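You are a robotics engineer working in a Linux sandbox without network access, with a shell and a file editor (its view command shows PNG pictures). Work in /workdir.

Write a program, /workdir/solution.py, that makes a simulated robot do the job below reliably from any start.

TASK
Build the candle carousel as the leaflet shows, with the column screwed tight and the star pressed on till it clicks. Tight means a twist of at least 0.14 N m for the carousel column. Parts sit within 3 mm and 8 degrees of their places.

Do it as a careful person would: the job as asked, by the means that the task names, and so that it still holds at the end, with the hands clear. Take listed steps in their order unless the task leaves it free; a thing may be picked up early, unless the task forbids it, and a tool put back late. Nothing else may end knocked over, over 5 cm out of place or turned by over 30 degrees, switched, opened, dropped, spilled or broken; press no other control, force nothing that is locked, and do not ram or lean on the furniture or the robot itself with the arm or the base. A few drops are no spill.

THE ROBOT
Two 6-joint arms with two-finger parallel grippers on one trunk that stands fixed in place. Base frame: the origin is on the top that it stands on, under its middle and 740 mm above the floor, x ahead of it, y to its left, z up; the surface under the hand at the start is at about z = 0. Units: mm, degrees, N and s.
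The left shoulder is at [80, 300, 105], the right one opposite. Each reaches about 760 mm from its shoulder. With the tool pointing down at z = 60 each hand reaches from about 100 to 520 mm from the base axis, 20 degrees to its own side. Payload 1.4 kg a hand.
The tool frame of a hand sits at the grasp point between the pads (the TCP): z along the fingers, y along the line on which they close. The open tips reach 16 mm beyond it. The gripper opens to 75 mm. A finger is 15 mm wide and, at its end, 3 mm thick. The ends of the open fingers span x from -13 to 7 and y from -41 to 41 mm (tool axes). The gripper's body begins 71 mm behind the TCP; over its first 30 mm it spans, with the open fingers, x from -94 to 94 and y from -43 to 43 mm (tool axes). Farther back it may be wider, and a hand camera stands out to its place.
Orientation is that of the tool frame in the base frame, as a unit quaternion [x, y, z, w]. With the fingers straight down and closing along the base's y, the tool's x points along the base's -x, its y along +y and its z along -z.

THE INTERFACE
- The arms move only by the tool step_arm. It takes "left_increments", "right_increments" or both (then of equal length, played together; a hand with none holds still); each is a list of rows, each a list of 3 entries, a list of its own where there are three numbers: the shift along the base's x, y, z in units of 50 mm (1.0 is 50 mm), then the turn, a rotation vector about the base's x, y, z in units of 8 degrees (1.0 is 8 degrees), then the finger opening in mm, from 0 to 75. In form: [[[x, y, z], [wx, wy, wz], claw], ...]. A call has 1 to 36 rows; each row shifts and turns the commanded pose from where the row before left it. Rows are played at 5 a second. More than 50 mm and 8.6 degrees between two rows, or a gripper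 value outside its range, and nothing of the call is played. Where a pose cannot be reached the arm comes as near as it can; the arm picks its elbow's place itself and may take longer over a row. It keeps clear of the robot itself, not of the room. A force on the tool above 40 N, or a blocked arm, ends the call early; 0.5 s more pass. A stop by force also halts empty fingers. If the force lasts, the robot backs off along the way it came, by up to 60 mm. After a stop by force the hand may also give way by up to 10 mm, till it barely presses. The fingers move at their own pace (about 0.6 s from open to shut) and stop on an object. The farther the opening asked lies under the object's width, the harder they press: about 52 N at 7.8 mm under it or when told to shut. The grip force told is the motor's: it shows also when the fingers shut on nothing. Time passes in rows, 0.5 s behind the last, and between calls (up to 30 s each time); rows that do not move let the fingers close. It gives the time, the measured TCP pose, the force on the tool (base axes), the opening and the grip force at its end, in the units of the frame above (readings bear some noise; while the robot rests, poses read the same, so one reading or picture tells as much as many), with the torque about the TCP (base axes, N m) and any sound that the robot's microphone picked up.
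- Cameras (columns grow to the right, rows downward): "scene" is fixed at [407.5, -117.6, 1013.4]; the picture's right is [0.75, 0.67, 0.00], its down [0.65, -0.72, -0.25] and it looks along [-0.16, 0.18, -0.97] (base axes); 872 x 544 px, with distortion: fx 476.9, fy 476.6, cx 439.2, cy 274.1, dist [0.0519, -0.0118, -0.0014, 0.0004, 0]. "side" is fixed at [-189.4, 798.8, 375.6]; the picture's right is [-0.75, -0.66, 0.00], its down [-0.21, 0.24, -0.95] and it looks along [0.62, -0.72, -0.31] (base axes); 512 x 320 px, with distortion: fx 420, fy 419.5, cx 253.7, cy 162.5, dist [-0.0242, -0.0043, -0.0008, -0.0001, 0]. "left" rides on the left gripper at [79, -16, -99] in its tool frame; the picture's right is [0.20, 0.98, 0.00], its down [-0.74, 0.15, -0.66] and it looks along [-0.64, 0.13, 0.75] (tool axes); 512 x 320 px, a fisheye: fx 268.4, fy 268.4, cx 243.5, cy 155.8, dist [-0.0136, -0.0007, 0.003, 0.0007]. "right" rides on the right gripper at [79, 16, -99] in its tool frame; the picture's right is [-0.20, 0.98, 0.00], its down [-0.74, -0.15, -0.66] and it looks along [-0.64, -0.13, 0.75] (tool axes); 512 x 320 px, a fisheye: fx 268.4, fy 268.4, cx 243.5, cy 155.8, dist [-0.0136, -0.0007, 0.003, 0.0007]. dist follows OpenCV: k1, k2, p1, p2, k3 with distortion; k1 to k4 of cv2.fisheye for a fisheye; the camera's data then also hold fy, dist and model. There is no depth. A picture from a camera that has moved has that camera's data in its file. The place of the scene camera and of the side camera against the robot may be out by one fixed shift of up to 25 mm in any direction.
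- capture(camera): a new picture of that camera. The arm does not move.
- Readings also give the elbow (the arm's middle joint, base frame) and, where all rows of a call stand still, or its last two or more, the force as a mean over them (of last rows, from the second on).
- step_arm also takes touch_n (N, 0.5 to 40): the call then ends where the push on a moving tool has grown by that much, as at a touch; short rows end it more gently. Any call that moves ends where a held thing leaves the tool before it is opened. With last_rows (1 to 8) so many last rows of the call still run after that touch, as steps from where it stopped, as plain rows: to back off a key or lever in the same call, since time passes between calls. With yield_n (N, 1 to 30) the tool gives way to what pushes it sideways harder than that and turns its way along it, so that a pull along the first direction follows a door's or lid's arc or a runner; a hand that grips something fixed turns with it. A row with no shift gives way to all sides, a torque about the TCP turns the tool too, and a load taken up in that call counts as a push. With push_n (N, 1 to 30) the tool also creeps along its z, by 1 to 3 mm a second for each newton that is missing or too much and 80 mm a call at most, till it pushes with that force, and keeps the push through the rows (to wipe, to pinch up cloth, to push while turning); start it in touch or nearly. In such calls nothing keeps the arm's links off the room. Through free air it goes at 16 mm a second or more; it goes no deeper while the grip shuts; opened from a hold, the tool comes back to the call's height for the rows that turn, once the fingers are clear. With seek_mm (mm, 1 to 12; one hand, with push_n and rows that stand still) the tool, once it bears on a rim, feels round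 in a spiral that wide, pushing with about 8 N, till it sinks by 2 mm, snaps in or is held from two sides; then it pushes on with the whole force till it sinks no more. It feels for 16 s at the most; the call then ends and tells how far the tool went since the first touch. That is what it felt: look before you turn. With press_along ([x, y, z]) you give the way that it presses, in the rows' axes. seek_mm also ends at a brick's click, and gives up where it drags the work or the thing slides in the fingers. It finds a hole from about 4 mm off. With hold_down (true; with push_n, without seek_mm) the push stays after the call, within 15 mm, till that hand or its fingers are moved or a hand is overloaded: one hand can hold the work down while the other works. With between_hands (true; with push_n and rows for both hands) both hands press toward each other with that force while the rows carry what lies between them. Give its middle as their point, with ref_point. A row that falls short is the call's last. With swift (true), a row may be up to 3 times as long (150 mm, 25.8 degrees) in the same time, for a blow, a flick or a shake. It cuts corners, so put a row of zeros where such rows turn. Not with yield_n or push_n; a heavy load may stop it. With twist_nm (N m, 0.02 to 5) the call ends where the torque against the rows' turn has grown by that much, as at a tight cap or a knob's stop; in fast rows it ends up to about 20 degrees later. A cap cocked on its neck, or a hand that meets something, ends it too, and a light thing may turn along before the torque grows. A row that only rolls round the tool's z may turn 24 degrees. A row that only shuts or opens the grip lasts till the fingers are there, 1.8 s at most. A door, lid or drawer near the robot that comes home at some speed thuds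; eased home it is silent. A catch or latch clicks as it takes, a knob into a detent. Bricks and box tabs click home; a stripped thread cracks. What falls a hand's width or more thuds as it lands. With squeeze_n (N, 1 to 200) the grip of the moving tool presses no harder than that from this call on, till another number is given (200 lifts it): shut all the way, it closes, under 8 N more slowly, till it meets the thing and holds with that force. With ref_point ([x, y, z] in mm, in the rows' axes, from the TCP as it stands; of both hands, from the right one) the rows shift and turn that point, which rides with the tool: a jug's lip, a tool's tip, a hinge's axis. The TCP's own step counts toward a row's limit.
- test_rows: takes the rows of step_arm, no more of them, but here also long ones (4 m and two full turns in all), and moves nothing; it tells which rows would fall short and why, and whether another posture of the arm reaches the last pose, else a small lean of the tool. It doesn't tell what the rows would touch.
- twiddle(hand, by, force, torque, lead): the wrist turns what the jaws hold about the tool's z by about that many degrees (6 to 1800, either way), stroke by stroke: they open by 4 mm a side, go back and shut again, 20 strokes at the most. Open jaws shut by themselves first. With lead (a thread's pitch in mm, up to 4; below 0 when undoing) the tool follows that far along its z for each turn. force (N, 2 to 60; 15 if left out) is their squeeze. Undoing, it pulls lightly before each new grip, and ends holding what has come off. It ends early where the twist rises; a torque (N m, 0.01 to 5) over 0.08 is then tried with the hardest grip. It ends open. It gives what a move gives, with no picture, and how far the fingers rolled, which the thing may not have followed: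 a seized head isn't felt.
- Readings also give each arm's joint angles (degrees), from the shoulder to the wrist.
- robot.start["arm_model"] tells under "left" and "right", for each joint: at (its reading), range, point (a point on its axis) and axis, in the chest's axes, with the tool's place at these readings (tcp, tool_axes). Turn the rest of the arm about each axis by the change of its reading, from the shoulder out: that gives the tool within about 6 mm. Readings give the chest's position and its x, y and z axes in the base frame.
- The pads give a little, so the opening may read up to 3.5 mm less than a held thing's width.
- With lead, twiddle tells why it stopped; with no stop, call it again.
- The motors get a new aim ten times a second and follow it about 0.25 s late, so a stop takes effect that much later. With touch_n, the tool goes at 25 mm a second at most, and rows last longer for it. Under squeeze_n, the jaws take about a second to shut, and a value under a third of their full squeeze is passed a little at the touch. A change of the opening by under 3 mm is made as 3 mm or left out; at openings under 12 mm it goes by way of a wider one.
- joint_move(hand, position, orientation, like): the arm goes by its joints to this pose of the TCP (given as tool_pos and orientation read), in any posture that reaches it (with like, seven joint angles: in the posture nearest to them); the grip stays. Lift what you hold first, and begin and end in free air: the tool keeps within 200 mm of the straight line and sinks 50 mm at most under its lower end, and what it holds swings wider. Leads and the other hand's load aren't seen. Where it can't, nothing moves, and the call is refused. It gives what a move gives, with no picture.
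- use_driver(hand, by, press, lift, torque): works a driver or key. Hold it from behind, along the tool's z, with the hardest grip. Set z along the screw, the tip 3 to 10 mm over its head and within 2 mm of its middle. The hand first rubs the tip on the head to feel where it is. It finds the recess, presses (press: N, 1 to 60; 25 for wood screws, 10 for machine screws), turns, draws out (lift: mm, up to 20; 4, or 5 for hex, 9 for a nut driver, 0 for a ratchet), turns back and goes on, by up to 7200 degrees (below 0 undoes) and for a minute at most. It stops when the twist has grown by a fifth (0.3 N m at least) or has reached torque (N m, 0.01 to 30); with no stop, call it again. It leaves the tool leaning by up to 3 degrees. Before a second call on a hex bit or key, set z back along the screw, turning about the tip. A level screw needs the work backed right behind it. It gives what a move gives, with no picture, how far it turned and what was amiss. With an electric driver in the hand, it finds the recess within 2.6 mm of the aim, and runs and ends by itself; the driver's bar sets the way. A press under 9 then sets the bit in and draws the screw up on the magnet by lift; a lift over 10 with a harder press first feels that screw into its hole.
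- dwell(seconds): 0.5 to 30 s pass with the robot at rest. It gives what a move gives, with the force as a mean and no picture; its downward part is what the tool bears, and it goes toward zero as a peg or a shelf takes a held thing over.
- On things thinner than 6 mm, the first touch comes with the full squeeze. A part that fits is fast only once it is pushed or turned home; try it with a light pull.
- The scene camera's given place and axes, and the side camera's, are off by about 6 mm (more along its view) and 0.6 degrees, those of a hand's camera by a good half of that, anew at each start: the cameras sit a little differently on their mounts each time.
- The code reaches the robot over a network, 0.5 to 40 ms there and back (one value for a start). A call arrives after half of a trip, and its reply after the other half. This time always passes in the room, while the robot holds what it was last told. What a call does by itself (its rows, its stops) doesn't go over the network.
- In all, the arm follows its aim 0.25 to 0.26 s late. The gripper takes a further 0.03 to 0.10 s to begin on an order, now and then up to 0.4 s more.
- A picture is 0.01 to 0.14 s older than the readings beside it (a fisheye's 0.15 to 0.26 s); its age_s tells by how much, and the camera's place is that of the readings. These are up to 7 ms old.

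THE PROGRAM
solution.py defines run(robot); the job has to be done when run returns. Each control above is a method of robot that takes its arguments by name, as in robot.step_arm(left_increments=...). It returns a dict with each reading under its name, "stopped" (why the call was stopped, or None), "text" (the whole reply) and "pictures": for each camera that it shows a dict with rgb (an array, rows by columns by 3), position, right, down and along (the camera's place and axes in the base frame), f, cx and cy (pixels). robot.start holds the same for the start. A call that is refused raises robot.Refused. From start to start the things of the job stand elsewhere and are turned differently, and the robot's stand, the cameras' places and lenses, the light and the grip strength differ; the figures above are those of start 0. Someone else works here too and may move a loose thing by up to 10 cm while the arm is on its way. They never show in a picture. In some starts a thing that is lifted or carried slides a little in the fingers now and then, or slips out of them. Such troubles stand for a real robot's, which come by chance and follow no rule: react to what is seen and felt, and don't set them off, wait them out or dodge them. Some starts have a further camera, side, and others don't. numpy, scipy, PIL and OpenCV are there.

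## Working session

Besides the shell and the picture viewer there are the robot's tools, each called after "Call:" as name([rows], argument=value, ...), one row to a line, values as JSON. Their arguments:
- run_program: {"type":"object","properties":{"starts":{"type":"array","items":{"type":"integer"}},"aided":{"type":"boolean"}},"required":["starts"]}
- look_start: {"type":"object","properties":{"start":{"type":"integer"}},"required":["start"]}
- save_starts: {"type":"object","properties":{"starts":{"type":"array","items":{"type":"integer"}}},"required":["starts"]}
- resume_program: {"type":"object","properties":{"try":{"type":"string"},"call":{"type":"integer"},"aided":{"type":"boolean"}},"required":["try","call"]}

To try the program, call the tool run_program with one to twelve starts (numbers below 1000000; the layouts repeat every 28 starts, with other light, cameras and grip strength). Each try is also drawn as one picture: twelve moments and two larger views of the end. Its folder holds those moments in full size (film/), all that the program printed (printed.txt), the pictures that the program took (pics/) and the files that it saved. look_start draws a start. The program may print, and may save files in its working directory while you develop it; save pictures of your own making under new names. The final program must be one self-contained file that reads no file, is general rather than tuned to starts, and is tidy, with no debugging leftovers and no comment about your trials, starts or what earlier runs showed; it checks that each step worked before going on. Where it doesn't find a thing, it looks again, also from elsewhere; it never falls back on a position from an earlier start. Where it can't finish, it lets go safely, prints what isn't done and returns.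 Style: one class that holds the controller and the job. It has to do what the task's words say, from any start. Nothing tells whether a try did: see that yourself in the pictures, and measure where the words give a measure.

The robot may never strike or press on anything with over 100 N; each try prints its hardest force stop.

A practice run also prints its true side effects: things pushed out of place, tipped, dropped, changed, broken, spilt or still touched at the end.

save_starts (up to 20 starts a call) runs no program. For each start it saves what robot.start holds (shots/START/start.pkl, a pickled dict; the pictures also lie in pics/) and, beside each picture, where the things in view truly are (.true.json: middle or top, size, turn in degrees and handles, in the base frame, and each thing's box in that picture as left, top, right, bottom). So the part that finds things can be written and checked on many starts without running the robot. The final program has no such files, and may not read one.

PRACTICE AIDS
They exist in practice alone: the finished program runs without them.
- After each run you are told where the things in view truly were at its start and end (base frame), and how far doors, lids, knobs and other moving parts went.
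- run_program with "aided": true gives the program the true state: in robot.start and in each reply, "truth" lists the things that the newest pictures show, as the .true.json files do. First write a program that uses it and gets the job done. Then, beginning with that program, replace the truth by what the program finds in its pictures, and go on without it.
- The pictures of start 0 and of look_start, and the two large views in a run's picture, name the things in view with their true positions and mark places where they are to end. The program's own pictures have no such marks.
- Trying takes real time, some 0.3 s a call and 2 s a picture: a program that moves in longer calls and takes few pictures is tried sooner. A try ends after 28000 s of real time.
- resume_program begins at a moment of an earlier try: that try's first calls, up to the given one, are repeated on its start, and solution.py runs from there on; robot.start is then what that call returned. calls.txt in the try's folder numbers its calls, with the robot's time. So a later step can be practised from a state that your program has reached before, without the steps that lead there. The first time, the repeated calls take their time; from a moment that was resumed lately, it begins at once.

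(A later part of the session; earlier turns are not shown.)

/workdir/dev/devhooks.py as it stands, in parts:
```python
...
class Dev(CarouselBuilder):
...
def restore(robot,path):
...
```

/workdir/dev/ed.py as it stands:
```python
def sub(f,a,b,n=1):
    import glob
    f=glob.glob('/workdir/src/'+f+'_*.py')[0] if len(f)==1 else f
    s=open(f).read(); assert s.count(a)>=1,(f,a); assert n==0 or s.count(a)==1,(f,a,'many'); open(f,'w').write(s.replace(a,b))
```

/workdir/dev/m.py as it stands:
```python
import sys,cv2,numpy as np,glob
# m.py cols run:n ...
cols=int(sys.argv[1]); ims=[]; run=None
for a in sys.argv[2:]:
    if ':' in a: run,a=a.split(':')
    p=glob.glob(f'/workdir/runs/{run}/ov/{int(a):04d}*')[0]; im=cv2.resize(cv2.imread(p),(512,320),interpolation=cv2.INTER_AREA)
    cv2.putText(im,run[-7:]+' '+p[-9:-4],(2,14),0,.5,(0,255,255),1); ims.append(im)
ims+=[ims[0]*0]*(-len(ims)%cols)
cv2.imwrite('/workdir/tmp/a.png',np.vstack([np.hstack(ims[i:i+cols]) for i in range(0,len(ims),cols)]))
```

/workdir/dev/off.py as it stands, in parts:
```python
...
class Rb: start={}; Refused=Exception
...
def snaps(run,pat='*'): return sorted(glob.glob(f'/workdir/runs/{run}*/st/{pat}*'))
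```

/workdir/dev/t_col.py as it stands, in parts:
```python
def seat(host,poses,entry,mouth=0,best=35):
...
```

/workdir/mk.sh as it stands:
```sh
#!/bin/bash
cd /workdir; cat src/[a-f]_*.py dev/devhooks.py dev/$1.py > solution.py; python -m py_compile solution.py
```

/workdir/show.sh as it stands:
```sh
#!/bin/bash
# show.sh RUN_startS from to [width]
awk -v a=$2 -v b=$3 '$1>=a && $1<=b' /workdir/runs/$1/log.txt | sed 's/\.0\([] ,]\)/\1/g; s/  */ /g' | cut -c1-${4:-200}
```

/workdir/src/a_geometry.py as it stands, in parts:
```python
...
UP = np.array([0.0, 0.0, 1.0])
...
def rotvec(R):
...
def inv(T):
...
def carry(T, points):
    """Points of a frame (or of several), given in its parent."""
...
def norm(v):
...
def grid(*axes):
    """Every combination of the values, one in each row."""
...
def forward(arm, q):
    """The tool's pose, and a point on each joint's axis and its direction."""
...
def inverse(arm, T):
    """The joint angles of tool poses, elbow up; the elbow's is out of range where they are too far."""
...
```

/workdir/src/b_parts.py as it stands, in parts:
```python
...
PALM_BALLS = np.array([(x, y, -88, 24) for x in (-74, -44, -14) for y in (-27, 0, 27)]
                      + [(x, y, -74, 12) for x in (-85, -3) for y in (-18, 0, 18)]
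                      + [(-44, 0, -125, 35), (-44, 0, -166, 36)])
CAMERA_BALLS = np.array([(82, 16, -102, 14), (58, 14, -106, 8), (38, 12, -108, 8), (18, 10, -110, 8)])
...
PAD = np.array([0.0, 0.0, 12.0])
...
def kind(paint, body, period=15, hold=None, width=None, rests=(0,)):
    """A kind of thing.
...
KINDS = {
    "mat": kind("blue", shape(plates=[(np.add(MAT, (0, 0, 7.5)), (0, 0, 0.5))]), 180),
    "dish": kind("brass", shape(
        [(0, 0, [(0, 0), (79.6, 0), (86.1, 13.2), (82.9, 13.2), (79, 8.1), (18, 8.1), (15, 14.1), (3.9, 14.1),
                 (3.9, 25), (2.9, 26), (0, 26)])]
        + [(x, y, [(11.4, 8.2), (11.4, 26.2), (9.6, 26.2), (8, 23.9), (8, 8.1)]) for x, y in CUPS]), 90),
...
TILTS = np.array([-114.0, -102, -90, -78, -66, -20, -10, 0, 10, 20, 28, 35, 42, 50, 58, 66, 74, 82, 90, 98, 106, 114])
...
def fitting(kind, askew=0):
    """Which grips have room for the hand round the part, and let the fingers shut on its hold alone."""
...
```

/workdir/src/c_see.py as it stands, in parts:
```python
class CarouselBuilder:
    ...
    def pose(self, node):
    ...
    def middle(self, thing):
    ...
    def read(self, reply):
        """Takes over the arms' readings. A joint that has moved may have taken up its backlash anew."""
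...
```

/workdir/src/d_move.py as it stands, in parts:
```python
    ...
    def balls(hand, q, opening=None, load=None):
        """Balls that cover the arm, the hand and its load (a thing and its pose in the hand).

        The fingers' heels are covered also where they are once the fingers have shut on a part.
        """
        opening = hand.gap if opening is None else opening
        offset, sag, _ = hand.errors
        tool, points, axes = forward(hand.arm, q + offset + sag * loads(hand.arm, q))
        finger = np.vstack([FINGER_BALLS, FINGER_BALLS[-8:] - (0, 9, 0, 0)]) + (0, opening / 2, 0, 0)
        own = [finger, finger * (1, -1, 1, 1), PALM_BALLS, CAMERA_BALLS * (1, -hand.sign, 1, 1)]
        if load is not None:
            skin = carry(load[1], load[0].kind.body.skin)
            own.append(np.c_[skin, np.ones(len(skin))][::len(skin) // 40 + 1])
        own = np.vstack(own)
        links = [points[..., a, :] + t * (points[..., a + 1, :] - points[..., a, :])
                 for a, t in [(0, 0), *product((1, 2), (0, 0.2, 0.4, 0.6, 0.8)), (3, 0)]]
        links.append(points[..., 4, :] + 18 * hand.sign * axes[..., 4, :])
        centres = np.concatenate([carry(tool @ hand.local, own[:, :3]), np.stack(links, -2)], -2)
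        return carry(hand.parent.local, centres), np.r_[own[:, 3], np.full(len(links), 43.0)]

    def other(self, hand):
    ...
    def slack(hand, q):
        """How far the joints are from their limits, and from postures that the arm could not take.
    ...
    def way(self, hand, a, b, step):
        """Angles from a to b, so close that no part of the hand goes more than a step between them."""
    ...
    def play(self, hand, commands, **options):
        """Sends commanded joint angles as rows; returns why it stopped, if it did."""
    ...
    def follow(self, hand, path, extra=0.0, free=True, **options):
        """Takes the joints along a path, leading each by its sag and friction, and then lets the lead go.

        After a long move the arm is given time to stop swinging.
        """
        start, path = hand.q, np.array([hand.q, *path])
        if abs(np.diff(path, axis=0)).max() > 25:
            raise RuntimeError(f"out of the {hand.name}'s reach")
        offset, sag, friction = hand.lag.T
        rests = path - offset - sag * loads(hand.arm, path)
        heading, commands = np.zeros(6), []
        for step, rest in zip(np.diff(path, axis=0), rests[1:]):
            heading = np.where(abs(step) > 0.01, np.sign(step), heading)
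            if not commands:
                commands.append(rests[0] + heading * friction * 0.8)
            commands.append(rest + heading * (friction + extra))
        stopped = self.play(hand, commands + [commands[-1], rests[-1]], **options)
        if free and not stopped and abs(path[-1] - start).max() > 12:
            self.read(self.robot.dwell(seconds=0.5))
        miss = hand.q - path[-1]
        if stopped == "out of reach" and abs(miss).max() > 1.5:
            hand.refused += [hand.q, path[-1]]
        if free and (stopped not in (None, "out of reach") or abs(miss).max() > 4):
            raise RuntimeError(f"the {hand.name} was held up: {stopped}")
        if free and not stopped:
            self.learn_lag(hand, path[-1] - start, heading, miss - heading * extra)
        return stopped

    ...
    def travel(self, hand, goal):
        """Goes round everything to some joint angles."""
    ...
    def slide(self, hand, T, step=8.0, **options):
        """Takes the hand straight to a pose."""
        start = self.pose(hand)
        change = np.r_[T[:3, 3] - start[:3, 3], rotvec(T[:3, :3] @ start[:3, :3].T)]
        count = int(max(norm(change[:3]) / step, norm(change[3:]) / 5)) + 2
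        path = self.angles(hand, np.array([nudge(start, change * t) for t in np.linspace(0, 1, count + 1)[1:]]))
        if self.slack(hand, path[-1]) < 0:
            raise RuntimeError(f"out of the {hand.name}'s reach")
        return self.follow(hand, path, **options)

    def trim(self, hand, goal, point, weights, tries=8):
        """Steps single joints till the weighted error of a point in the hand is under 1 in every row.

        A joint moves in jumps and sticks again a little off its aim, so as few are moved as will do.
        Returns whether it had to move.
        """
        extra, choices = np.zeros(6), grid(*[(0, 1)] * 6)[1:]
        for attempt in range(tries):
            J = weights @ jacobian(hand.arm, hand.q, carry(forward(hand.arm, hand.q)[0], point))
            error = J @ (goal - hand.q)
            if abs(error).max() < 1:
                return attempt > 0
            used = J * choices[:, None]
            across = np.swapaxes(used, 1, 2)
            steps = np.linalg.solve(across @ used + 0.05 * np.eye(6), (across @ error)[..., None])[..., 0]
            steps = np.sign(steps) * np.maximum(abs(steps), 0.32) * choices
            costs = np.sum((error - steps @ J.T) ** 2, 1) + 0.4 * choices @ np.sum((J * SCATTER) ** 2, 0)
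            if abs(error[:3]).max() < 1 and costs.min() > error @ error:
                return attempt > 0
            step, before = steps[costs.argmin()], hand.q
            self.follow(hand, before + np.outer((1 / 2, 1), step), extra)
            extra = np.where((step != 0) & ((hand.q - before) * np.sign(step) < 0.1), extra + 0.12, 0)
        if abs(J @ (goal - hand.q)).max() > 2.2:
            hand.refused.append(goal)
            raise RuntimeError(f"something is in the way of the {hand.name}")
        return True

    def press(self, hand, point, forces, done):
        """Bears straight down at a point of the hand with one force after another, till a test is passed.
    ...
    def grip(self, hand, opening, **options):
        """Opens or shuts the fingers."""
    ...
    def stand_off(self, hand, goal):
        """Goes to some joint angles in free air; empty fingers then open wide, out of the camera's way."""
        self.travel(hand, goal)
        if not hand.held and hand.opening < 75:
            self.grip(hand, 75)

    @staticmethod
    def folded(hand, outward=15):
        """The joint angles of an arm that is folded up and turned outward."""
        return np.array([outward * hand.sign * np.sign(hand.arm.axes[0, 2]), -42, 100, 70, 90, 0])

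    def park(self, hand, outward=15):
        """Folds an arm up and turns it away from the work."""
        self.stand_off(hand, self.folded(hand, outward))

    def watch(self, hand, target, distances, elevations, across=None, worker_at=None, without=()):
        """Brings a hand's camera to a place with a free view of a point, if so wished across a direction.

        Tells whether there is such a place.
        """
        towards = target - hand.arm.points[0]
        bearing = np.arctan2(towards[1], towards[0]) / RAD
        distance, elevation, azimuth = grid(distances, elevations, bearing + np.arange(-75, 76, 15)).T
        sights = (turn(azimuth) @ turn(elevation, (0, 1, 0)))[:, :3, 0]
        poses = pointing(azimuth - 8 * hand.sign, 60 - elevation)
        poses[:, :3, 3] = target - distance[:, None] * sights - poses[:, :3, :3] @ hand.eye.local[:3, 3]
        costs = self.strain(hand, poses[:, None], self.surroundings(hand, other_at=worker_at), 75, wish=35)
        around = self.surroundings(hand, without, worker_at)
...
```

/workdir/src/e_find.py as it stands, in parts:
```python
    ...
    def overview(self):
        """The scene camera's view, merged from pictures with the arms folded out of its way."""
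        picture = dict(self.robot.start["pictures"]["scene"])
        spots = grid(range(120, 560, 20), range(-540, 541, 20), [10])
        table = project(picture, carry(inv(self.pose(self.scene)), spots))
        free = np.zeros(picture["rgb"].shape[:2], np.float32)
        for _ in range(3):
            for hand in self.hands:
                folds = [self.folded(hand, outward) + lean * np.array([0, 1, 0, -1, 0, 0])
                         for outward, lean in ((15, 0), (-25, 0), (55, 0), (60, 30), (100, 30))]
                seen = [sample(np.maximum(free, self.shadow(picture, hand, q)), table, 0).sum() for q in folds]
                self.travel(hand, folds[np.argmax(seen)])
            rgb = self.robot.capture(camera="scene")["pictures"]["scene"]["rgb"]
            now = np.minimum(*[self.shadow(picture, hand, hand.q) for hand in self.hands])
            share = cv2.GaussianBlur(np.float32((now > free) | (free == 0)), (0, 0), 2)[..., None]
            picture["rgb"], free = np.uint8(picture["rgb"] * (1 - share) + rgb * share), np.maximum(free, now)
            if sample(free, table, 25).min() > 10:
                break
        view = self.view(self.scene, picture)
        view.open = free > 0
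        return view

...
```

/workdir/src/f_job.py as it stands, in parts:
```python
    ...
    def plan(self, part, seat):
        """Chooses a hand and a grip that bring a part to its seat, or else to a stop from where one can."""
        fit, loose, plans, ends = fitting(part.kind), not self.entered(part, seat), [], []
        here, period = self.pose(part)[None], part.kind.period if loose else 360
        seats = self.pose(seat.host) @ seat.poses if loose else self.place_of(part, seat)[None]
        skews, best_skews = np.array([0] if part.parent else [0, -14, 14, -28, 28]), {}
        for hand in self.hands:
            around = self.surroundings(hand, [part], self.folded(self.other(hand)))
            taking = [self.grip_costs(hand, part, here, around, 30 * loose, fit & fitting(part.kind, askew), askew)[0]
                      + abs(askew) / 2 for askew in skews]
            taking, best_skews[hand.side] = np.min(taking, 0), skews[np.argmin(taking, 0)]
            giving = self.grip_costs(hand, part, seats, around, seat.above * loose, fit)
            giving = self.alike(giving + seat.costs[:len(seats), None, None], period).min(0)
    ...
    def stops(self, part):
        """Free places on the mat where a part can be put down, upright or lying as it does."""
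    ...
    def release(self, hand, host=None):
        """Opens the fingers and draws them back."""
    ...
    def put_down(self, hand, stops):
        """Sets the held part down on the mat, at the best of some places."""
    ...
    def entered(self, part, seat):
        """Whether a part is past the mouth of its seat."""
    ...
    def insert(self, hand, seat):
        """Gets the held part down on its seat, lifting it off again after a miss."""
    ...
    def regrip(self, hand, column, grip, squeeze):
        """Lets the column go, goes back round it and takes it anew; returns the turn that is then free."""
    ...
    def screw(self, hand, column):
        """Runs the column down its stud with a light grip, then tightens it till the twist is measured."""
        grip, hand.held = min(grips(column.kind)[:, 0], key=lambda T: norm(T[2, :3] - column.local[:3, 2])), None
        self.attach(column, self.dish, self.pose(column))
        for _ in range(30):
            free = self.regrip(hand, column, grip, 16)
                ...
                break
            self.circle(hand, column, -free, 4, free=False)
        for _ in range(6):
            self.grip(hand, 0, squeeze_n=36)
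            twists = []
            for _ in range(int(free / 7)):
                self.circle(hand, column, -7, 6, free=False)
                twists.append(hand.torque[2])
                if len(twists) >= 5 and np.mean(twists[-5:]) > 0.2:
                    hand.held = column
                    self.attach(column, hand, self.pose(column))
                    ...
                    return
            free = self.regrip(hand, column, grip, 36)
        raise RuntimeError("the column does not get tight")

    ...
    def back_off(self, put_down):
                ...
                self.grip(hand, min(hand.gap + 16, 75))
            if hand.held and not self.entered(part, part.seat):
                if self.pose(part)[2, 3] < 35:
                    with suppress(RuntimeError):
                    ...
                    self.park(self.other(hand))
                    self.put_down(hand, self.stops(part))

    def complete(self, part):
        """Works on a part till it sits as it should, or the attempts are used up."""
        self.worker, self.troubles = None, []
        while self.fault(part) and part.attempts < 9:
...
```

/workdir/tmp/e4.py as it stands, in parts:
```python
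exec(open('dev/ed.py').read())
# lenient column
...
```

```bash
cd /workdir && cat > tmp/u2.py <<'E'
exec(open('/workdir/dev/off.py').read())
for run in sys.argv[1:]:
  last={}
  for p in snaps(run,'*observe'):
    s,kw=restore(Rb(),p)
    for h in s.hands:
        if abs(h.q-s.folded(h)).max()<6 and (h.side not in last or abs(last[h.side]-h.q).max()>0.05):
            last[h.side]=h.q; T=forward(h.arm,h.q)[0]
            print(run[-3:],s.robot.n,h.side[0],'dq',(h.q-inverse(h.arm,h.aim)).round(1),'dx',(T[:3,3]-h.aim[:3,3]).round(1),'dr',rotvec(T[:3,:3]@h.aim[:3,:3].T).round(1))
E
python tmp/u2.py 038_start129 038_start121 | grep ' l '
```

```text
129 32 l dq [-0.   0.  -0.3  0.6  0.2 -0.2] dx [-2.2  0.4  0.3] dr [0.2 0.4 0.1]
129 54 l dq [ 0.7 -0.1  0.2  0.   0.4  0.3] dx [-0.2 -1.2 -0.9] dr [ 0.   0.1 -0.2]
129 60 l dq [ 0.7 -0.1  0.2  0.   0.4  0.2] dx [-0.2 -1.3 -0.9] dr [ 0.1  0.1 -0.2]
129 206 l dq [ 3.  -0.2  0.   0.4  2.8  2.2] dx [-1.2 -3.  -0.7] dr [-0.   0.2  0.6]
129 216 l dq [ 3.  -0.2 -0.   0.4  2.9  2.2] dx [-1.2 -3.  -0.4] dr [-0.   0.2  0.6]
129 222 l dq [ 2.9 -0.2 -0.   0.4  2.8  2.1] dx [-1.2 -2.8 -0.3] dr [-0.   0.1  0.7]
129 256 l dq [ 2.8 -0.1 -0.2  0.5  2.2  1.7] dx [-0.9 -4.   0.2] dr [ 0.   0.1 -0. ]
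129 267 l dq [ 2.9 -0.1 -0.2  0.5  2.3  1.7] dx [-0.8 -4.   0.4] dr [ 0.1  0.1 -0.1]
129 393 l dq [ 1.9 -0.2  0.4  0.1  1.8  1.5] dx [-0.5 -2.6 -2.1] dr [-0.2  0.3  0.4]
129 426 l dq [ 2.2  0.1  0.3 -0.4  2.1  1.3] dx [ 1.8 -1.3 -0.5] dr [ 0.3 -0.   0.3]
129 493 l dq [ 3.1 -0.3  0.1  0.2  2.8  2.1] dx [-0.7 -3.4 -0.2] dr [ 0.1 -0.1  0.4]
129 498 l dq [ 3.3 -0.2  0.4  0.2  2.6  2.3] dx [-0.2 -4.7 -2.1] dr [-0.3  0.3  0.2]
129 509 l dq [ 3.4 -0.2  0.3  0.2  2.6  2.3] dx [-0.2 -5.  -1.8] dr [-0.2  0.3  0.1]
129 544 l dq [ 2.9 -0.7  0.4 -0.   2.9  2.4] dx [-1.6 -3.   0. ] dr [-0.  -0.4  0.8]
129 549 l dq [ 3.4 -0.2  0.1  0.   2.9  2.4] dx [ 0.3 -4.4 -0.1] dr [-0.1 -0.1  0.3]
129 557 l dq [ 3.5 -0.2  0.1  0.   2.9  2.4] dx [ 0.4 -4.5 -0.1] dr [-0.  -0.1  0.3]
129 561 l dq [ 3.5 -0.2  0.1  0.   2.8  2.4] dx [ 0.4 -4.8 -0.1] dr [-0.1 -0.1  0.2]
129 599 l dq [ 4.7 -0.6  0.1  0.2  4.1  3.3] dx [-1.2 -5.4  0.5] dr [ 0.  -0.3  0.6]
129 662 l dq [ 3.3 -0.9  0.4 -0.2  2.8  2.5] dx [-1.2 -4.7  0.9] dr [-0.1 -0.8  0.4]
129 667 l dq [ 4.3 -0.1  0.3 -0.2  3.6  2.7] dx [ 1.5 -5.  -0.7] dr [ 0.1 -0.   0.3]
129 673 l dq [ 4.4 -0.2  0.3 -0.2  3.7  2.7] dx [ 1.5 -5.1 -0.5] dr [ 0.2 -0.1  0.2]
129 676 l dq [ 4.4 -0.1  0.2 -0.2  3.7  2.7] dx [ 1.7 -5.2 -0.2] dr [ 0.2 -0.1  0.2]
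129 780 l dq [ 5.2 -0.1  0.1 -0.2  4.3  3.2] dx [ 2.  -5.5  0.5] dr [ 0.2 -0.3  0.2]
129 785 l dq [ 4.2  0.2 -0.1 -0.1  3.7  3.1] dx [ 2.2 -4.6  0.3] dr [-0.1 -0.   0.6]
129 790 l dq [ 4.2  0.2 -0.2 -0.   3.7  3.1] dx [ 2.1 -4.6  0.6] dr [-0.1 -0.   0.6]
129 808 l dq [ 3.1 -0.2 -0.1  0.2  2.6  1.9] dx [-0.2 -3.5  0.6] dr [ 0.1 -0.1  0.2]
129 819 l dq [ 4.2 -0.2  0.2 -0.1  3.6  3. ] dx [ 0.8 -5.  -0.4] dr [-0.2 -0.2  0.5]
121 39 l dq [-0.7  0.2  0.   0.4 -0.9 -0.3] dx [-0.6 -0.1 -2.1] dr [-0.5  0.6 -0.1]
121 61 l dq [-0.5  0.1  0.1  0.  -0.7 -0.3] dx [ 0.3 -0.2 -0.7] dr [-0.3  0.1 -0.2]
121 73 l dq [-0.6  0.1  0.1 -0.  -0.8 -0.3] dx [ 0.3 -0.1 -0.7] dr [-0.3  0.1 -0.2]
121 112 l dq [-0.4  0.1  0.2 -0.2 -0.2 -0.2] dx [ 0.6  0.9 -1.2] dr [-0.   0.2  0.1]
121 114 l dq [-0.4  0.1  0.2 -0.2 -0.2 -0.2] dx [ 0.6  0.9 -1.1] dr [-0.   0.1  0.1]
121 121 l dq [-0.4  0.1  0.2 -0.2 -0.2 -0.1] dx [ 0.7  0.8 -0.7] dr [-0.1  0.1  0.1]
121 412 l dq [ 0.4  0.2 -0.2 -0.1  0.2  0.4] dx [ 1.1 -0.8  0.7] dr [-0.2 -0.1 -0. ]
121 470 l dq [ 1.8  0.1  0.1 -0.2  1.5  1.3] dx [ 1.4 -2.3 -0.4] dr [-0.1 -0.   0.2]
121 518 l dq [ 1.9  0.2 -0.1  0.1  1.3  1.3] dx [ 1.3 -3.1 -0.1] dr [-0.3  0.1 -0.1]
121 539 l dq [ 2.  -0.1 -0.6 -0.1  1.3  1.5] dx [ 1.  -3.6  4.2] dr [-0.2 -0.9 -0.1]
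121 617 l dq [ 1.7 -0.2 -0.7  0.   1.3  1.1] dx [-0.1 -2.6  4.5] dr [ 0.2 -0.8  0. ]
121 619 l dq [ 1.7 -0.2 -0.6 -0.   1.3  1.1] dx [ 0.2 -2.7  4.3] dr [ 0.1 -0.8 -0. ]
121 623 l dq [ 1.8 -0.2 -0.6 -0.   1.3  1.1] dx [ 0.2 -2.8  4.1] dr [ 0.1 -0.8 -0.1]
121 643 l dq [ 2.3  0.5 -0.4  0.1  1.7  1.4] dx [ 2.1 -3.1  0.5] dr [-0.1  0.2 -0.2]
121 707 l dq [ 2.   0.2 -0.6  0.5  1.4  1.2] dx [-0.2 -3.2  1.5] dr [-0.1  0.1 -0.2]
121 811 l dq [ 2.   0.4 -0.8  0.5  1.8  1.8] dx [ 0.2 -2.4  2.6] dr [-0.2 -0.1  0.5]
121 813 l dq [ 2.2  0.4 -0.8  0.5  1.9  1.8] dx [ 0.3 -2.7  2.6] dr [-0.2 -0.1  0.4]
121 835 l dq [ 2.4  0.6 -1.   0.6  1.9  1.5] dx [ 1.  -3.   2.9] dr [-0.   0.1  0. ]
121 846 l dq [ 2.2  0.5 -1.   0.4  1.5  1.2] dx [ 1.5 -3.3  3.4] dr [ 0.  -0.1 -0.3]
```

```bash
cd /workdir && cat > dev/t_sync.py <<'E'
def run(robot):
    s=Dev(robot)
    h=s.left
    s.follow(h, h.q + np.outer(np.linspace(0.25, 1, 4), (0, -18, 0, 0, 0, 0)))
    s.park(h)
    def tell(t):
        T=forward(h.arm,h.q)[0]; print(t,'t',s.robot.time,'dx',(T[:3,3]-h.aim[:3,3]).round(1),'dr',rotvec(T[:3,:3]@h.aim[:3,:3].T).round(1),'q',h.q.round(1))
    def sync():
        r=s.read(s.robot.joint_move(hand='left',position=h.aim[:3,3].tolist(),orientation=Rotation.from_matrix(h.aim[:3,:3]).as_quat().tolist(),like=np.insert(h.q,2,0).tolist()))
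        print([l for l in r['text'].split('\n') if not l.startswith(('left_','right_','chest'))])
    tell('parked')
    sync(); tell('sync0')
    s.read(s.robot.step_arm(left_increments=[[[0,0.2,0.2],[0,0,0],75]]*1)); tell('off')
    sync(); tell('sync')
    s.read(s.robot.step_arm(left_increments=[[[0,0,0],[0,0,0],75]]*2)); tell('still')
    for k in range(3):
        s.travel(h,s.folded(h)+(30,30,-10,-20,10,30)); tell('out'); s.park(h); tell('back')
    s.grip(h,40); sync(); tell('sync'); print(h.gap)
    for k in range(6):
        for j in range(10):
            d=np.random.default_rng(k*10+j).normal(size=6)*1.5
            s.follow(h,h.q+np.outer((0.5,1),d*(0,1,1,1,1,1)),free=False)
        s.travel(h,s.folded(h)+(30,30,-10,-20,10,30)); s.park(h); tell('back after small')
E
./mk.sh t_sync
```

```text
(no output)
```

Call:
run_program(starts=[129])

```text
start 129: the program ran to its end; ended at 176 s after 107 calls; force stops 0; side effects: none; picture: runs/039_start129/film.png
truly, at the start (base frame, mm): carousel dish middle [340.0, 0.0, 21.0], turned -90.0 degrees; short red candle middle [270.0, 316.0, 51.0], turned -90.0 degrees; short red candle middle [270.0, 272.0, 51.0], turned -90.0 degrees; short red candle middle [270.0, 228.0, 51.0], turned -90.0 degrees; short red candle middle [270.0, 184.0, 51.0], turned -90.0 degrees; bell yoke middle [304.0, -211.0, 23.0], turned -107.0 degrees; chime bell middle [214.0, -360.0, 20.0], turned -13.0 degrees; chime bell middle [314.0, -372.0, 20.0], turned 116.0 degrees; carousel collar middle [451.0, 135.0, 19.0], turned -134.0 degrees; vane wheel middle [421.0, -235.0, 20.0], turned 178.0 degrees; carousel column middle [430.0, -145.0, 97.0], turned -90.0 degrees; top star middle [372.0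, 386.0, 15.0], turned -102.0 degrees; candle rack middle [270.0, 250.0, 18.0], turned -90.0 degrees; carousel leaflet middle [591.0, 217.0, 133.0], turned -90.0 degrees; blue prep board middle [340.0, 0.0, 4.0], turned -90.0 degrees
truly, at the end (base frame, mm): carousel dish middle [340.0, 0.0, 21.0], turned -90.0 degrees; short red candle middle [270.0, 316.0, 51.0], turned -90.0 degrees; short red candle middle [270.0, 272.0, 51.0], turned -90.0 degrees; short red candle middle [270.0, 228.0, 51.0], turned -90.0 degrees; short red candle middle [270.0, 184.0, 51.0], turned -90.0 degrees; bell yoke middle [304.0, -211.0, 23.0], turned -107.0 degrees; chime bell middle [214.0, -360.0, 20.0], turned -13.0 degrees; chime bell middle [314.0, -372.0, 20.0], turned 116.0 degrees; carousel collar middle [451.0, 135.0, 19.0], turned -134.0 degrees; vane wheel middle [421.0, -235.0, 20.0], turned 178.0 degrees; carousel column middle [430.0, -145.0, 97.0], turned -90.0 degrees; top star middle [372.0, 386.0, 15.0], turned -102.0 degrees; candle rack middle [270.0, 250.0, 18.0], turned -90.0 degrees; blue prep board middle [340.0, 0.0, 4.0], turned -90.0 degrees; carousel leaflet middle [591.0, 217.0, 133.0], turned -90.0 degrees
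parked t 7.1 dx [-1.   0.3 -0.5] dr [ 0.2  0.1 -0.2] q [-15.2 -42.1 100.2  70.1  89.8  -0.5]
['time: 7.8']
sync0 t 7.8 dx [-1.   0.3 -0.5] dr [ 0.2  0.1 -0.2] q [-15.2 -42.1 100.2  70.1  89.8  -0.5]
off t 8.6 dx [-0.9 10.2  9.8] dr [ 0.3 -0.1  0.1] q [-21.6 -40.2  97.   71.3  85.1  -4.2]
['time: 9.3']
sync t 9.3 dx [-0.5 -0.1  0.2] dr [ 0.   0.5 -0.4] q [-15.4 -41.6  99.6  70.6  89.5  -0.6]
still t 10.2 dx [-0.4 -1.   0.1] dr [-0.2  0.5 -0.4] q [-15.  -41.6  99.7  70.6  89.7  -0.2]
out t 14.2 dx [-0.2 -1.1 -1.9] dr [ 0.3  0.2 -0.1] q [ 15.5 -11.8  90.1  49.9 100.5  30.4]
back t 18.2 dx [-1.1  1.1 -1.1] dr [ 0.  -0.1  0.2] q [-15.9 -42.3 100.3  69.8  89.4  -0.2]
out t 22.1 dx [-0.8 -0.1 -0.7] dr [ 0.1  0.4 -0.2] q [ 15.5 -11.7  89.5  50.5 100.   30.2]
back t 26.1 dx [ 0.6  0.  -0.5] dr [-0.1  0.1  0.1] q [-14.7 -41.8 100.1  69.7  90.4   0.4]
out t 30.0 dx [0.3 1.1 1.1] dr [ 0.1  0.1 -0. ] q [ 14.7 -11.9  89.4  50.4  99.8  29.7]
back t 34.0 dx [ 0.1  0.4 -1.6] dr [0.  0.2 0.2] q [-14.8 -42.2 100.7  69.6  90.2   0.2]
['time: 35.8']
sync t 35.8 dx [ 0.4 -0.1 -1.5] dr [-0.   0.1  0. ] q [-14.6 -42.1 100.7  69.5  90.3   0.3]
40.0
back after small t 60.2 dx [0.4 1.2 1. ] dr [-0.   0.1  0.1] q [-15.6 -41.5  99.1  70.6  89.5  -0.3]
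back after small t 83.8 dx [0.2 0.3 0.4] dr [-0.1  0.1  0.2] q [-14.7 -41.9 100.   69.9  90.2   0.3]
back after small t 106.8 dx [-0.8  1.7 -2.5] dr [-0.1  0.1 -0. ] q [-16.7 -42.4 100.8  69.6  88.6  -0.9]
back after small t 129.8 dx [-0.5  0.5 -1.1] dr [-0.1  0.1  0.2] q [-15.1 -42.2 100.2  69.9  90.2   0.3]
back after small t 152.6 dx [0.1 1.6 0.4] dr [-0.   0.2  0.3] q [-15.5 -41.5  99.4  70.2  90.   -0.1]
back after small t 175.7 dx [-1.   0.1  0.5] dr [-0.1 -0.   0.3] q [-14.4 -42.1  99.8  70.3  90.8   0.5]
```

```bash
cd /workdir && ./show.sh 038_start132 428 462 160; python dev/m.py 2 038_start132:466 467 490 491
```

```text
 428 133 look dish:0.63/1346 candle 4:0.50/122 wheel:0.31/32 bell 2:0.21/7 sur 7
 428 133 offset [-0.8 0.5 16.8] rot [ 0.3 0.4 -0. ] F [-0.1 1.1 5.5] 
 428 133 > lower left hand
 431 134 look dish:0.64/1328 candle 4:0.49/139 bell 2:0.39/11 sur 8
 431 134 offset [ 0.1 0.5 27.2] rot [ 0. 0.2 -0. ] F [ 0.3 -0.1 0.6] 
 431 134 > enter left hand
 433 134 recover candle 4 True [0.51 0.51 0.49 0.51] 140 moved [ 0. -0.1 -0. ] [-0. -0. 0.]
 433 135 look dish:0.64/1328 candle 4:0.51/140 bell 2:0.39/11 sur 1
 433 135 offset [ 0.1 0.5 27.2] rot [-0. 0.2 0. ] F [ 0.3 -0.1 0.6] 
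 437 135 trim [ 3.3 -2.6 -1.1 -0.5 -1.2 -0. ] -> [-0.7 0.4 -0.1 0.1 -0.5 -0.5] 4
 439 136 look dish:0.63/1336 candle 4:0.49/141 bell 2:0.20/6 sur 2
 439 136 offset [ 1.1 -2.7 24.9] rot [-1.2 -0.4 -0. ] F [-2.4 0.9 -2.1] 
 440 136 trim [-0.4 1.4 -0.1 0.1 -0.5 -0. ] -> [-0.8 -0.3 -0.1 -0. -0.3 0.3] 1
 442 137 look dish:0.64/1332 candle 4:0.50/140 bell 2:0.20/7 sur 1
 442 137 offset [ 1.6 -1.6 24.8] rot [-1.1 -0.7 -0. ] F [ 1.4 -0.3 0. ] 
 442 137 trim [-0.5 -0.1 -0.1 -0. -0.3 -0. ] -> 0
 448 138 look dish:0.64/1337 candle 4:0.50/140 bell 2:0.22/6 sur 7
 448 138 offset [-1. 2. 18.7] rot [ 0.4 0.2 -0. ] F [-0.4 0. 7.8] 
 448 138 > lower left hand
 451 139 look dish:0.65/1324 candle 4:0.47/141 bell 2:0.37/11 sur 1
 451 139 offset [-0.9 0.9 29.2] rot [ 0.4 0.2 -0. ] F [-1.1 -0.6 0.7] 
 451 139 > enter left hand
 453 140 recover candle 4 True [0.47 0.48 0.49 0.48] 140 moved [-0. 0. -0.] [0. 0.1 0.1]
 453 140 look dish:0.64/1324 candle 4:0.50/141 bell 2:0.39/11 sur 9
 453 140 offset [-0.8 1.1 29.2] rot [ 0.4 0.3 -0. ] F [-1.1 -0.6 0.7] 
 454 140 trim [ 4.1 -2.4 -1.9 -0.8 -1.3 0. ] -> [ 0.4 0.6 0.2 -0.3 -0.6 0.1] 1
 456 141 look dish:0.65/1352 candle 4:0.47/141 bell 2:0.18/6 sur 5
 456 141 offset [ 0.6 -0.3 23.8] rot [-0.5 -0.5 -0. ] F [ 1.6 -1.1 0.3] 
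 456 141 trim [-0.3 -0.2 0.3 -0.4 -0.6 0. ] -> 0
 462 142 look dish:0.65/1316 candle 4:0.47/141 bell 2:0.22/6 sur 6
 462 142 offset [-2.5 4.1 18.8] rot [ 1.6 1. -0. ] F [ 1.4 -2.2 8.5] 
 462 142 > lower left hand
```

View /workdir/tmp/a.png

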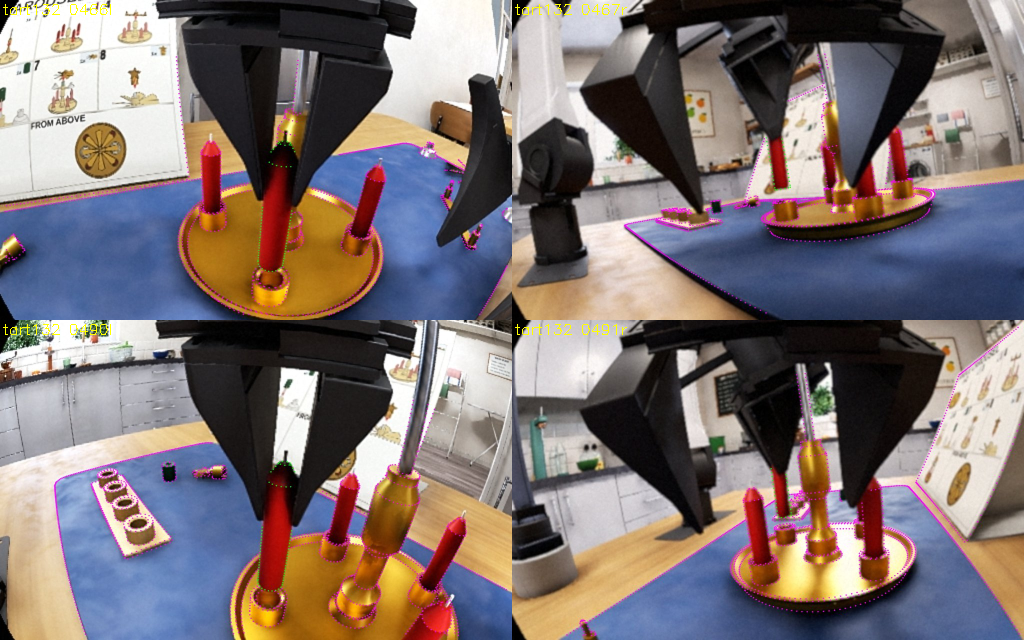

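```bash
cd /workdir && cat > tmp/u3.py <<'E'
exec(open('/workdir/dev/off.py').read())
for run,ns in (('038_start132',('0428','0448','0462','0470','0491')),('038_start129',('0382','0388'))):
  for n in ns:
    s,kw=restore(Rb(),snaps(run,n+'*observe')[-1])
    h=s.left; c,r=s.balls(h,h.q)
    out=[]
    for t in [s.column]+[x for x in s.candles if x.parent is s.dish]:
        sk=carry(s.pose(t),t.kind.body.skin); d=norm(c[:,None]-sk)-r[:,None]; i,j=np.unravel_index(d.argmin(),d.shape)
        out.append((d.min().round(1),t.name,carry(inv(s.pose(h)),sk[j]).round()))
    T=s.pose(h); tip=carry(inv(T)@s.pose(s.column),178*UP)
    print(run[-3:],n,'tilt',round(np.degrees(np.arccos(-T[2,2]))),min(out,key=lambda o:o[0]),'rod tip in hand',tip.round(), 'cand', carry(inv(h.held.local),PAD).round(1))
E
python tmp/u3.py;  ./show.sh 038_start129 340 382 160 | grep -v look
```

```text
132 0428 tilt 23 (np.float64(-1.9), 'column', array([-95.,   3., -63.])) rod tip in hand [-102.    0.  -73.] cand [ 0.5 -1.  51.1]
132 0448 tilt 22 (np.float64(-1.5), 'column', array([-94.,  -1., -62.])) rod tip in hand [-102.    0.  -71.] cand [ 0.6 -0.9 51.1]
132 0462 tilt 22 (np.float64(-0.8), 'column', array([-96.,   3., -61.])) rod tip in hand [-103.   -0.  -71.] cand [ 0.6 -1.  51. ]
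132 0470 tilt 24 (np.float64(-3.9), 'column', array([-94.,  -5., -61.])) rod tip in hand [-95.  -1. -62.] cand [ 0.5 -1.  51.1]
132 0491 tilt 23 (np.float64(8.5), 'column', array([-50., -57., -77.])) rod tip in hand [-53. -60. -78.] cand [ 0.4 -0.9 51.1]
129 0382 tilt 23 (np.float64(-4.2), 'column', array([-93.,   5., -64.])) rod tip in hand [-96.   2. -64.] cand [ 0.9 -1.  50.4]
129 0388 tilt 24 (np.float64(-6.8), 'column', array([-87.,   5., -65.])) rod tip in hand [-91.   2. -66.] cand [ 0.9 -1.  50.4]
 341 105 offset [ 0.2 0. -0.7] rot [ 0.1 0.1 -0. ] F 
 341 105 CHECKPOINT candle4_0 call 341
 341 105 > mount candle 4
 341 105 > find candle 4
 347 106 recover candle 4 True [0.37 0.38 0.36 0.39] 75 moved [-0.6 -0.6 -0.3] [ 0.3 0.4 -0.1]
 347 106 plan candle 4 left tilt 28 stop None
 347 106 > pick left hand candle 4
 351 107 recover candle 4 True [0.51 0.5 0.5 0.5 ] 89 moved [ 0.1 -0.3 -0.5] [ 0.9 1.4 -4.3]
 355 107 trim [ 2.2 0.9 -1.2 0.2 -0.2 0.1] -> [ 0.6 0.7 0.2 0.1 -0.2 0.1] 1
 357 107 grip candle 4 gap 14 pad in part [-0.4 0.8 52.2]
 357 107 > lift left hand
 359 108 > come_over left hand
 368 109 > enter left hand
 370 110 recover candle 4 True [0.5 0.42 0.51 0.51] 124 moved [0. 0.3 0.7] [-1.4 -0.8 0.2]
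 370 111 offset [-0.4 -1.3 34. ] rot [-1.8 -1.3 -0. ] F [-1.1 -0.2 -0.2] 
 380 111 trim [ 2.9 -1.7 -3.9 0.4 0.7 -0. ] -> [-0.4 0.7 -0.8 -0.3 -0.1 0.2] 10
 382 112 offset [ 0.4 -1.5 26.5] rot [-0.6 -0.5 -0. ] F [-4.2 3.7 3.2] 
 382 112 trim [ 0.4 0. -0.8 -0.3 -0.1 -0. ] -> 0
```

```bash
cd /workdir && cp -r src tmp/src_038 && python - <<'E'
exec(open('dev/ed.py').read())
sub('b','''                      + [(x, y, -74, 12) for x in (-85, -3) for y in (-18, 0, 18)]
''','''                      + [(-87, y, -68, 10) for y in (-18, -6, 6, 18)] + [(-3, y, -74, 12) for y in (-18, 0, 18)]
''')
sub('d','''np.r_[own[:, 3], np.full(len(links), 43.0)]''','''np.r_[own[:, 3], 43, 52, np.full(len(links) - 2, 43)]''')
sub('d','''        After a long move the arm is given time to stop swinging.
''','''        A start that is too near the robot itself is left in one stride. After a long move the arm is given
        time to stop swinging.
''')
sub('d','''        stopped = self.play(hand, commands + [commands[-1], rests[-1]], **options)
''','''        commands += [commands[-1], rests[-1]]
        stopped = self.play(hand, commands, **options)
        if stopped == "out of reach" and abs(hand.q - start).max() < 0.5 and len(commands) > 8:
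            stopped = self.play(hand, commands[4:], **options)
''')
sub('d','''or abs(miss).max() > 4):''','''or abs(miss).max() > 4.5):''')
sub('d','''        """Takes the hand straight to a pose."""''','''        """Takes the hand straight toward a pose, as far as it reaches."""''')
sub('d','''        if self.slack(hand, path[-1]) < 0:
            raise RuntimeError(f"out of the {hand.name}'s reach")
        return self.follow(hand, path, **options)
''','''        reached = np.minimum.accumulate(self.slack(hand, path)) > min(self.slack(hand, hand.q) - 0.5, 0)
        if reached.any():
            self.follow(hand, path[reached], **options)
''')
sub('d','''        extra, choices = np.zeros(6), grid(*[(0, 1)] * 6)[1:]
''','''        extra, choices, lag = np.zeros(6), grid(*[(0, 1)] * 6)[1:], hand.lag.copy()
''')
sub('d','''extra + 0.12, 0)
        if abs(J @ (goal - hand.q)).max() > 2.2:
            hand.refused.append(goal)
''','''extra + 0.12, 0)
            if extra.max() > 0.4:
                break
        if extra.max() > 0.4 or abs(J @ (goal - hand.q)).max() > 2.2:
            hand.lag = lag
            hand.refused.append(goal)
''')
sub('d','''        """Goes to some joint angles in free air; empty fingers then open wide, out of the camera's way."""
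        self.travel(hand, goal)
        if not hand.held and hand.opening < 75:
            self.grip(hand, 75)

    @staticmethod
    def folded(hand, outward=15):
        """The joint angles of an arm that is folded up and turned outward."""
        return np.array([outward * hand.sign * np.sign(hand.arm.axes[0, 2]), -42, 100, 70, 90, 0])

    def park(self, hand, outward=15):
        """Folds an arm up and turns it away from the work."""
        self.stand_off(hand, self.folded(hand, outward))
''','''        """Goes to some joint angles in free air; empty fingers then open wide, out of the camera's way.

        The sum of many rows strays from the commanded pose, so that is named outright here.
        """
        if abs(goal - hand.q).max() > 3:
            self.travel(hand, goal)
            with suppress(self.robot.Refused):
                self.read(self.robot.joint_move(
                    hand=hand.side, position=hand.aim[:3, 3].tolist(), like=np.insert(hand.q, 2, 0).tolist(),
                    orientation=Rotation.from_matrix(hand.aim[:3, :3]).as_quat().tolist()))
        if not hand.held and hand.opening < 75:
            self.grip(hand, 75)

    @staticmethod
    def folded(hand, outward=15, lean=0):
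        """The joint angles of an arm that is folded up and turned outward."""
        return np.array([outward * hand.sign * np.sign(hand.arm.axes[0, 2]), lean - 42, 100, 70 - lean, 90, 0])

    def parked(self, hand):
        """The joint angles of an arm at rest. It turns right away from a part that lies at its foot."""
        crowded = any(norm(self.middle(part) - hand.arm.points[0]) < 140 for part in self.things if part.kind.hold)
        return self.folded(hand, 110, 32) if crowded else self.folded(hand)

    def park(self, hand):
        self.stand_off(hand, self.parked(hand))
''')
sub('e','''                folds = [self.folded(hand, outward) + lean * np.array([0, 1, 0, -1, 0, 0])
                         for outward, lean in ((15, 0), (-25, 0), (55, 0), (60, 30), (100, 30))]
''','''                folds = [self.folded(hand, *fold) for fold in ((15, 0), (-25, 0), (55, 0), (60, 30), (100, 30))]
''')
sub('f','self.folded(self.other(hand))','self.parked(self.other(hand))',0)
sub('f','''            if hand.held and not self.entered(part, part.seat):
                if self.pose(part)[2, 3] < 35:''','''            if hand.held and not self.entered(part, part.seat):
                if self.pose(part)[2, 3] < 35:''')
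sub('f','''                    self.put_down(hand, self.stops(part))

''','''                    self.put_down(hand, self.stops(part))
            elif hand.held and put_down:
                self.release(hand, part.seat.host)

''')
sub('f','''        """Runs the column down its stud with a light grip, then tightens it till the twist is measured."""''',
'''        """Runs the column down its stud with a light grip, then tightens it till the twist is measured.

        The pads slip before the thread can strip. Friction blurs the twist, so it is read over many steps.
        """''')
sub('f','''        for _ in range(6):
            self.grip(hand, 0, squeeze_n=36)
            twists = []
''','''        for squeeze in (36, 42, 48, 54, 60):
            self.grip(hand, 0, squeeze_n=squeeze)
            twists = []
''')
sub('f','''                if len(twists) >= 5 and np.mean(twists[-5:]) > 0.2:
''','''                if sum(twists[-5:]) / 5 > 0.2 or sum(twists[-12:]) / 12 > 0.15:
''')
sub('f','''            free = self.regrip(hand, column, grip, 36)
''','''            free = self.regrip(hand, column, grip, squeeze)
''')
E
grep -n "slide(" src/*.py | grep -v "^src/d.*def" | grep "= self.slide\|return self.slide"; grep -n "park(.*,.*)" src/*.py dev/*.py | head; cat > tmp/u4.py <<'E'
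exec(open('/workdir/dev/off.py').read())
new={k:fitting(v) for k,v in KINDS.items() if v.hold}
PALM_BALLS = np.array([(x, y, -88, 24) for x in (-74, -44, -14) for y in (-27, 0, 27)]
                      + [(x, y, -74, 12) for x in (-85, -3) for y in (-18, 0, 18)]
                      + [(-44, 0, -125, 35), (-44, 0, -166, 36)])
for k in new: o=fitting(KINDS[k]); print(k,o.sum(),new[k].sum(),TILTS[(o!=new[k]).any(1)])
E
python tmp/u4.py
```

```text
src/d_move.py:308:    def park(self, hand):
dev/t_col.py:10:            s.calibrate_arm(h); s.park(h); s.log(h.errors[:2],h.parent.local[:3,3],s.pose(s.dish)[:3,3],s.true('dish'))
dev/t_data.py:8:        s.park(h); s.calibrate_eye(h); s.grip(h,75)
dev/t_data.py:18:        s.park(h,15)
candle 528 528 []
wheel 312 312 []
yoke 308 308 []
column 408 408 []
star 320 320 []
star by its faces 40 40 []
bell 394 394 []
collar 528 528 []
```

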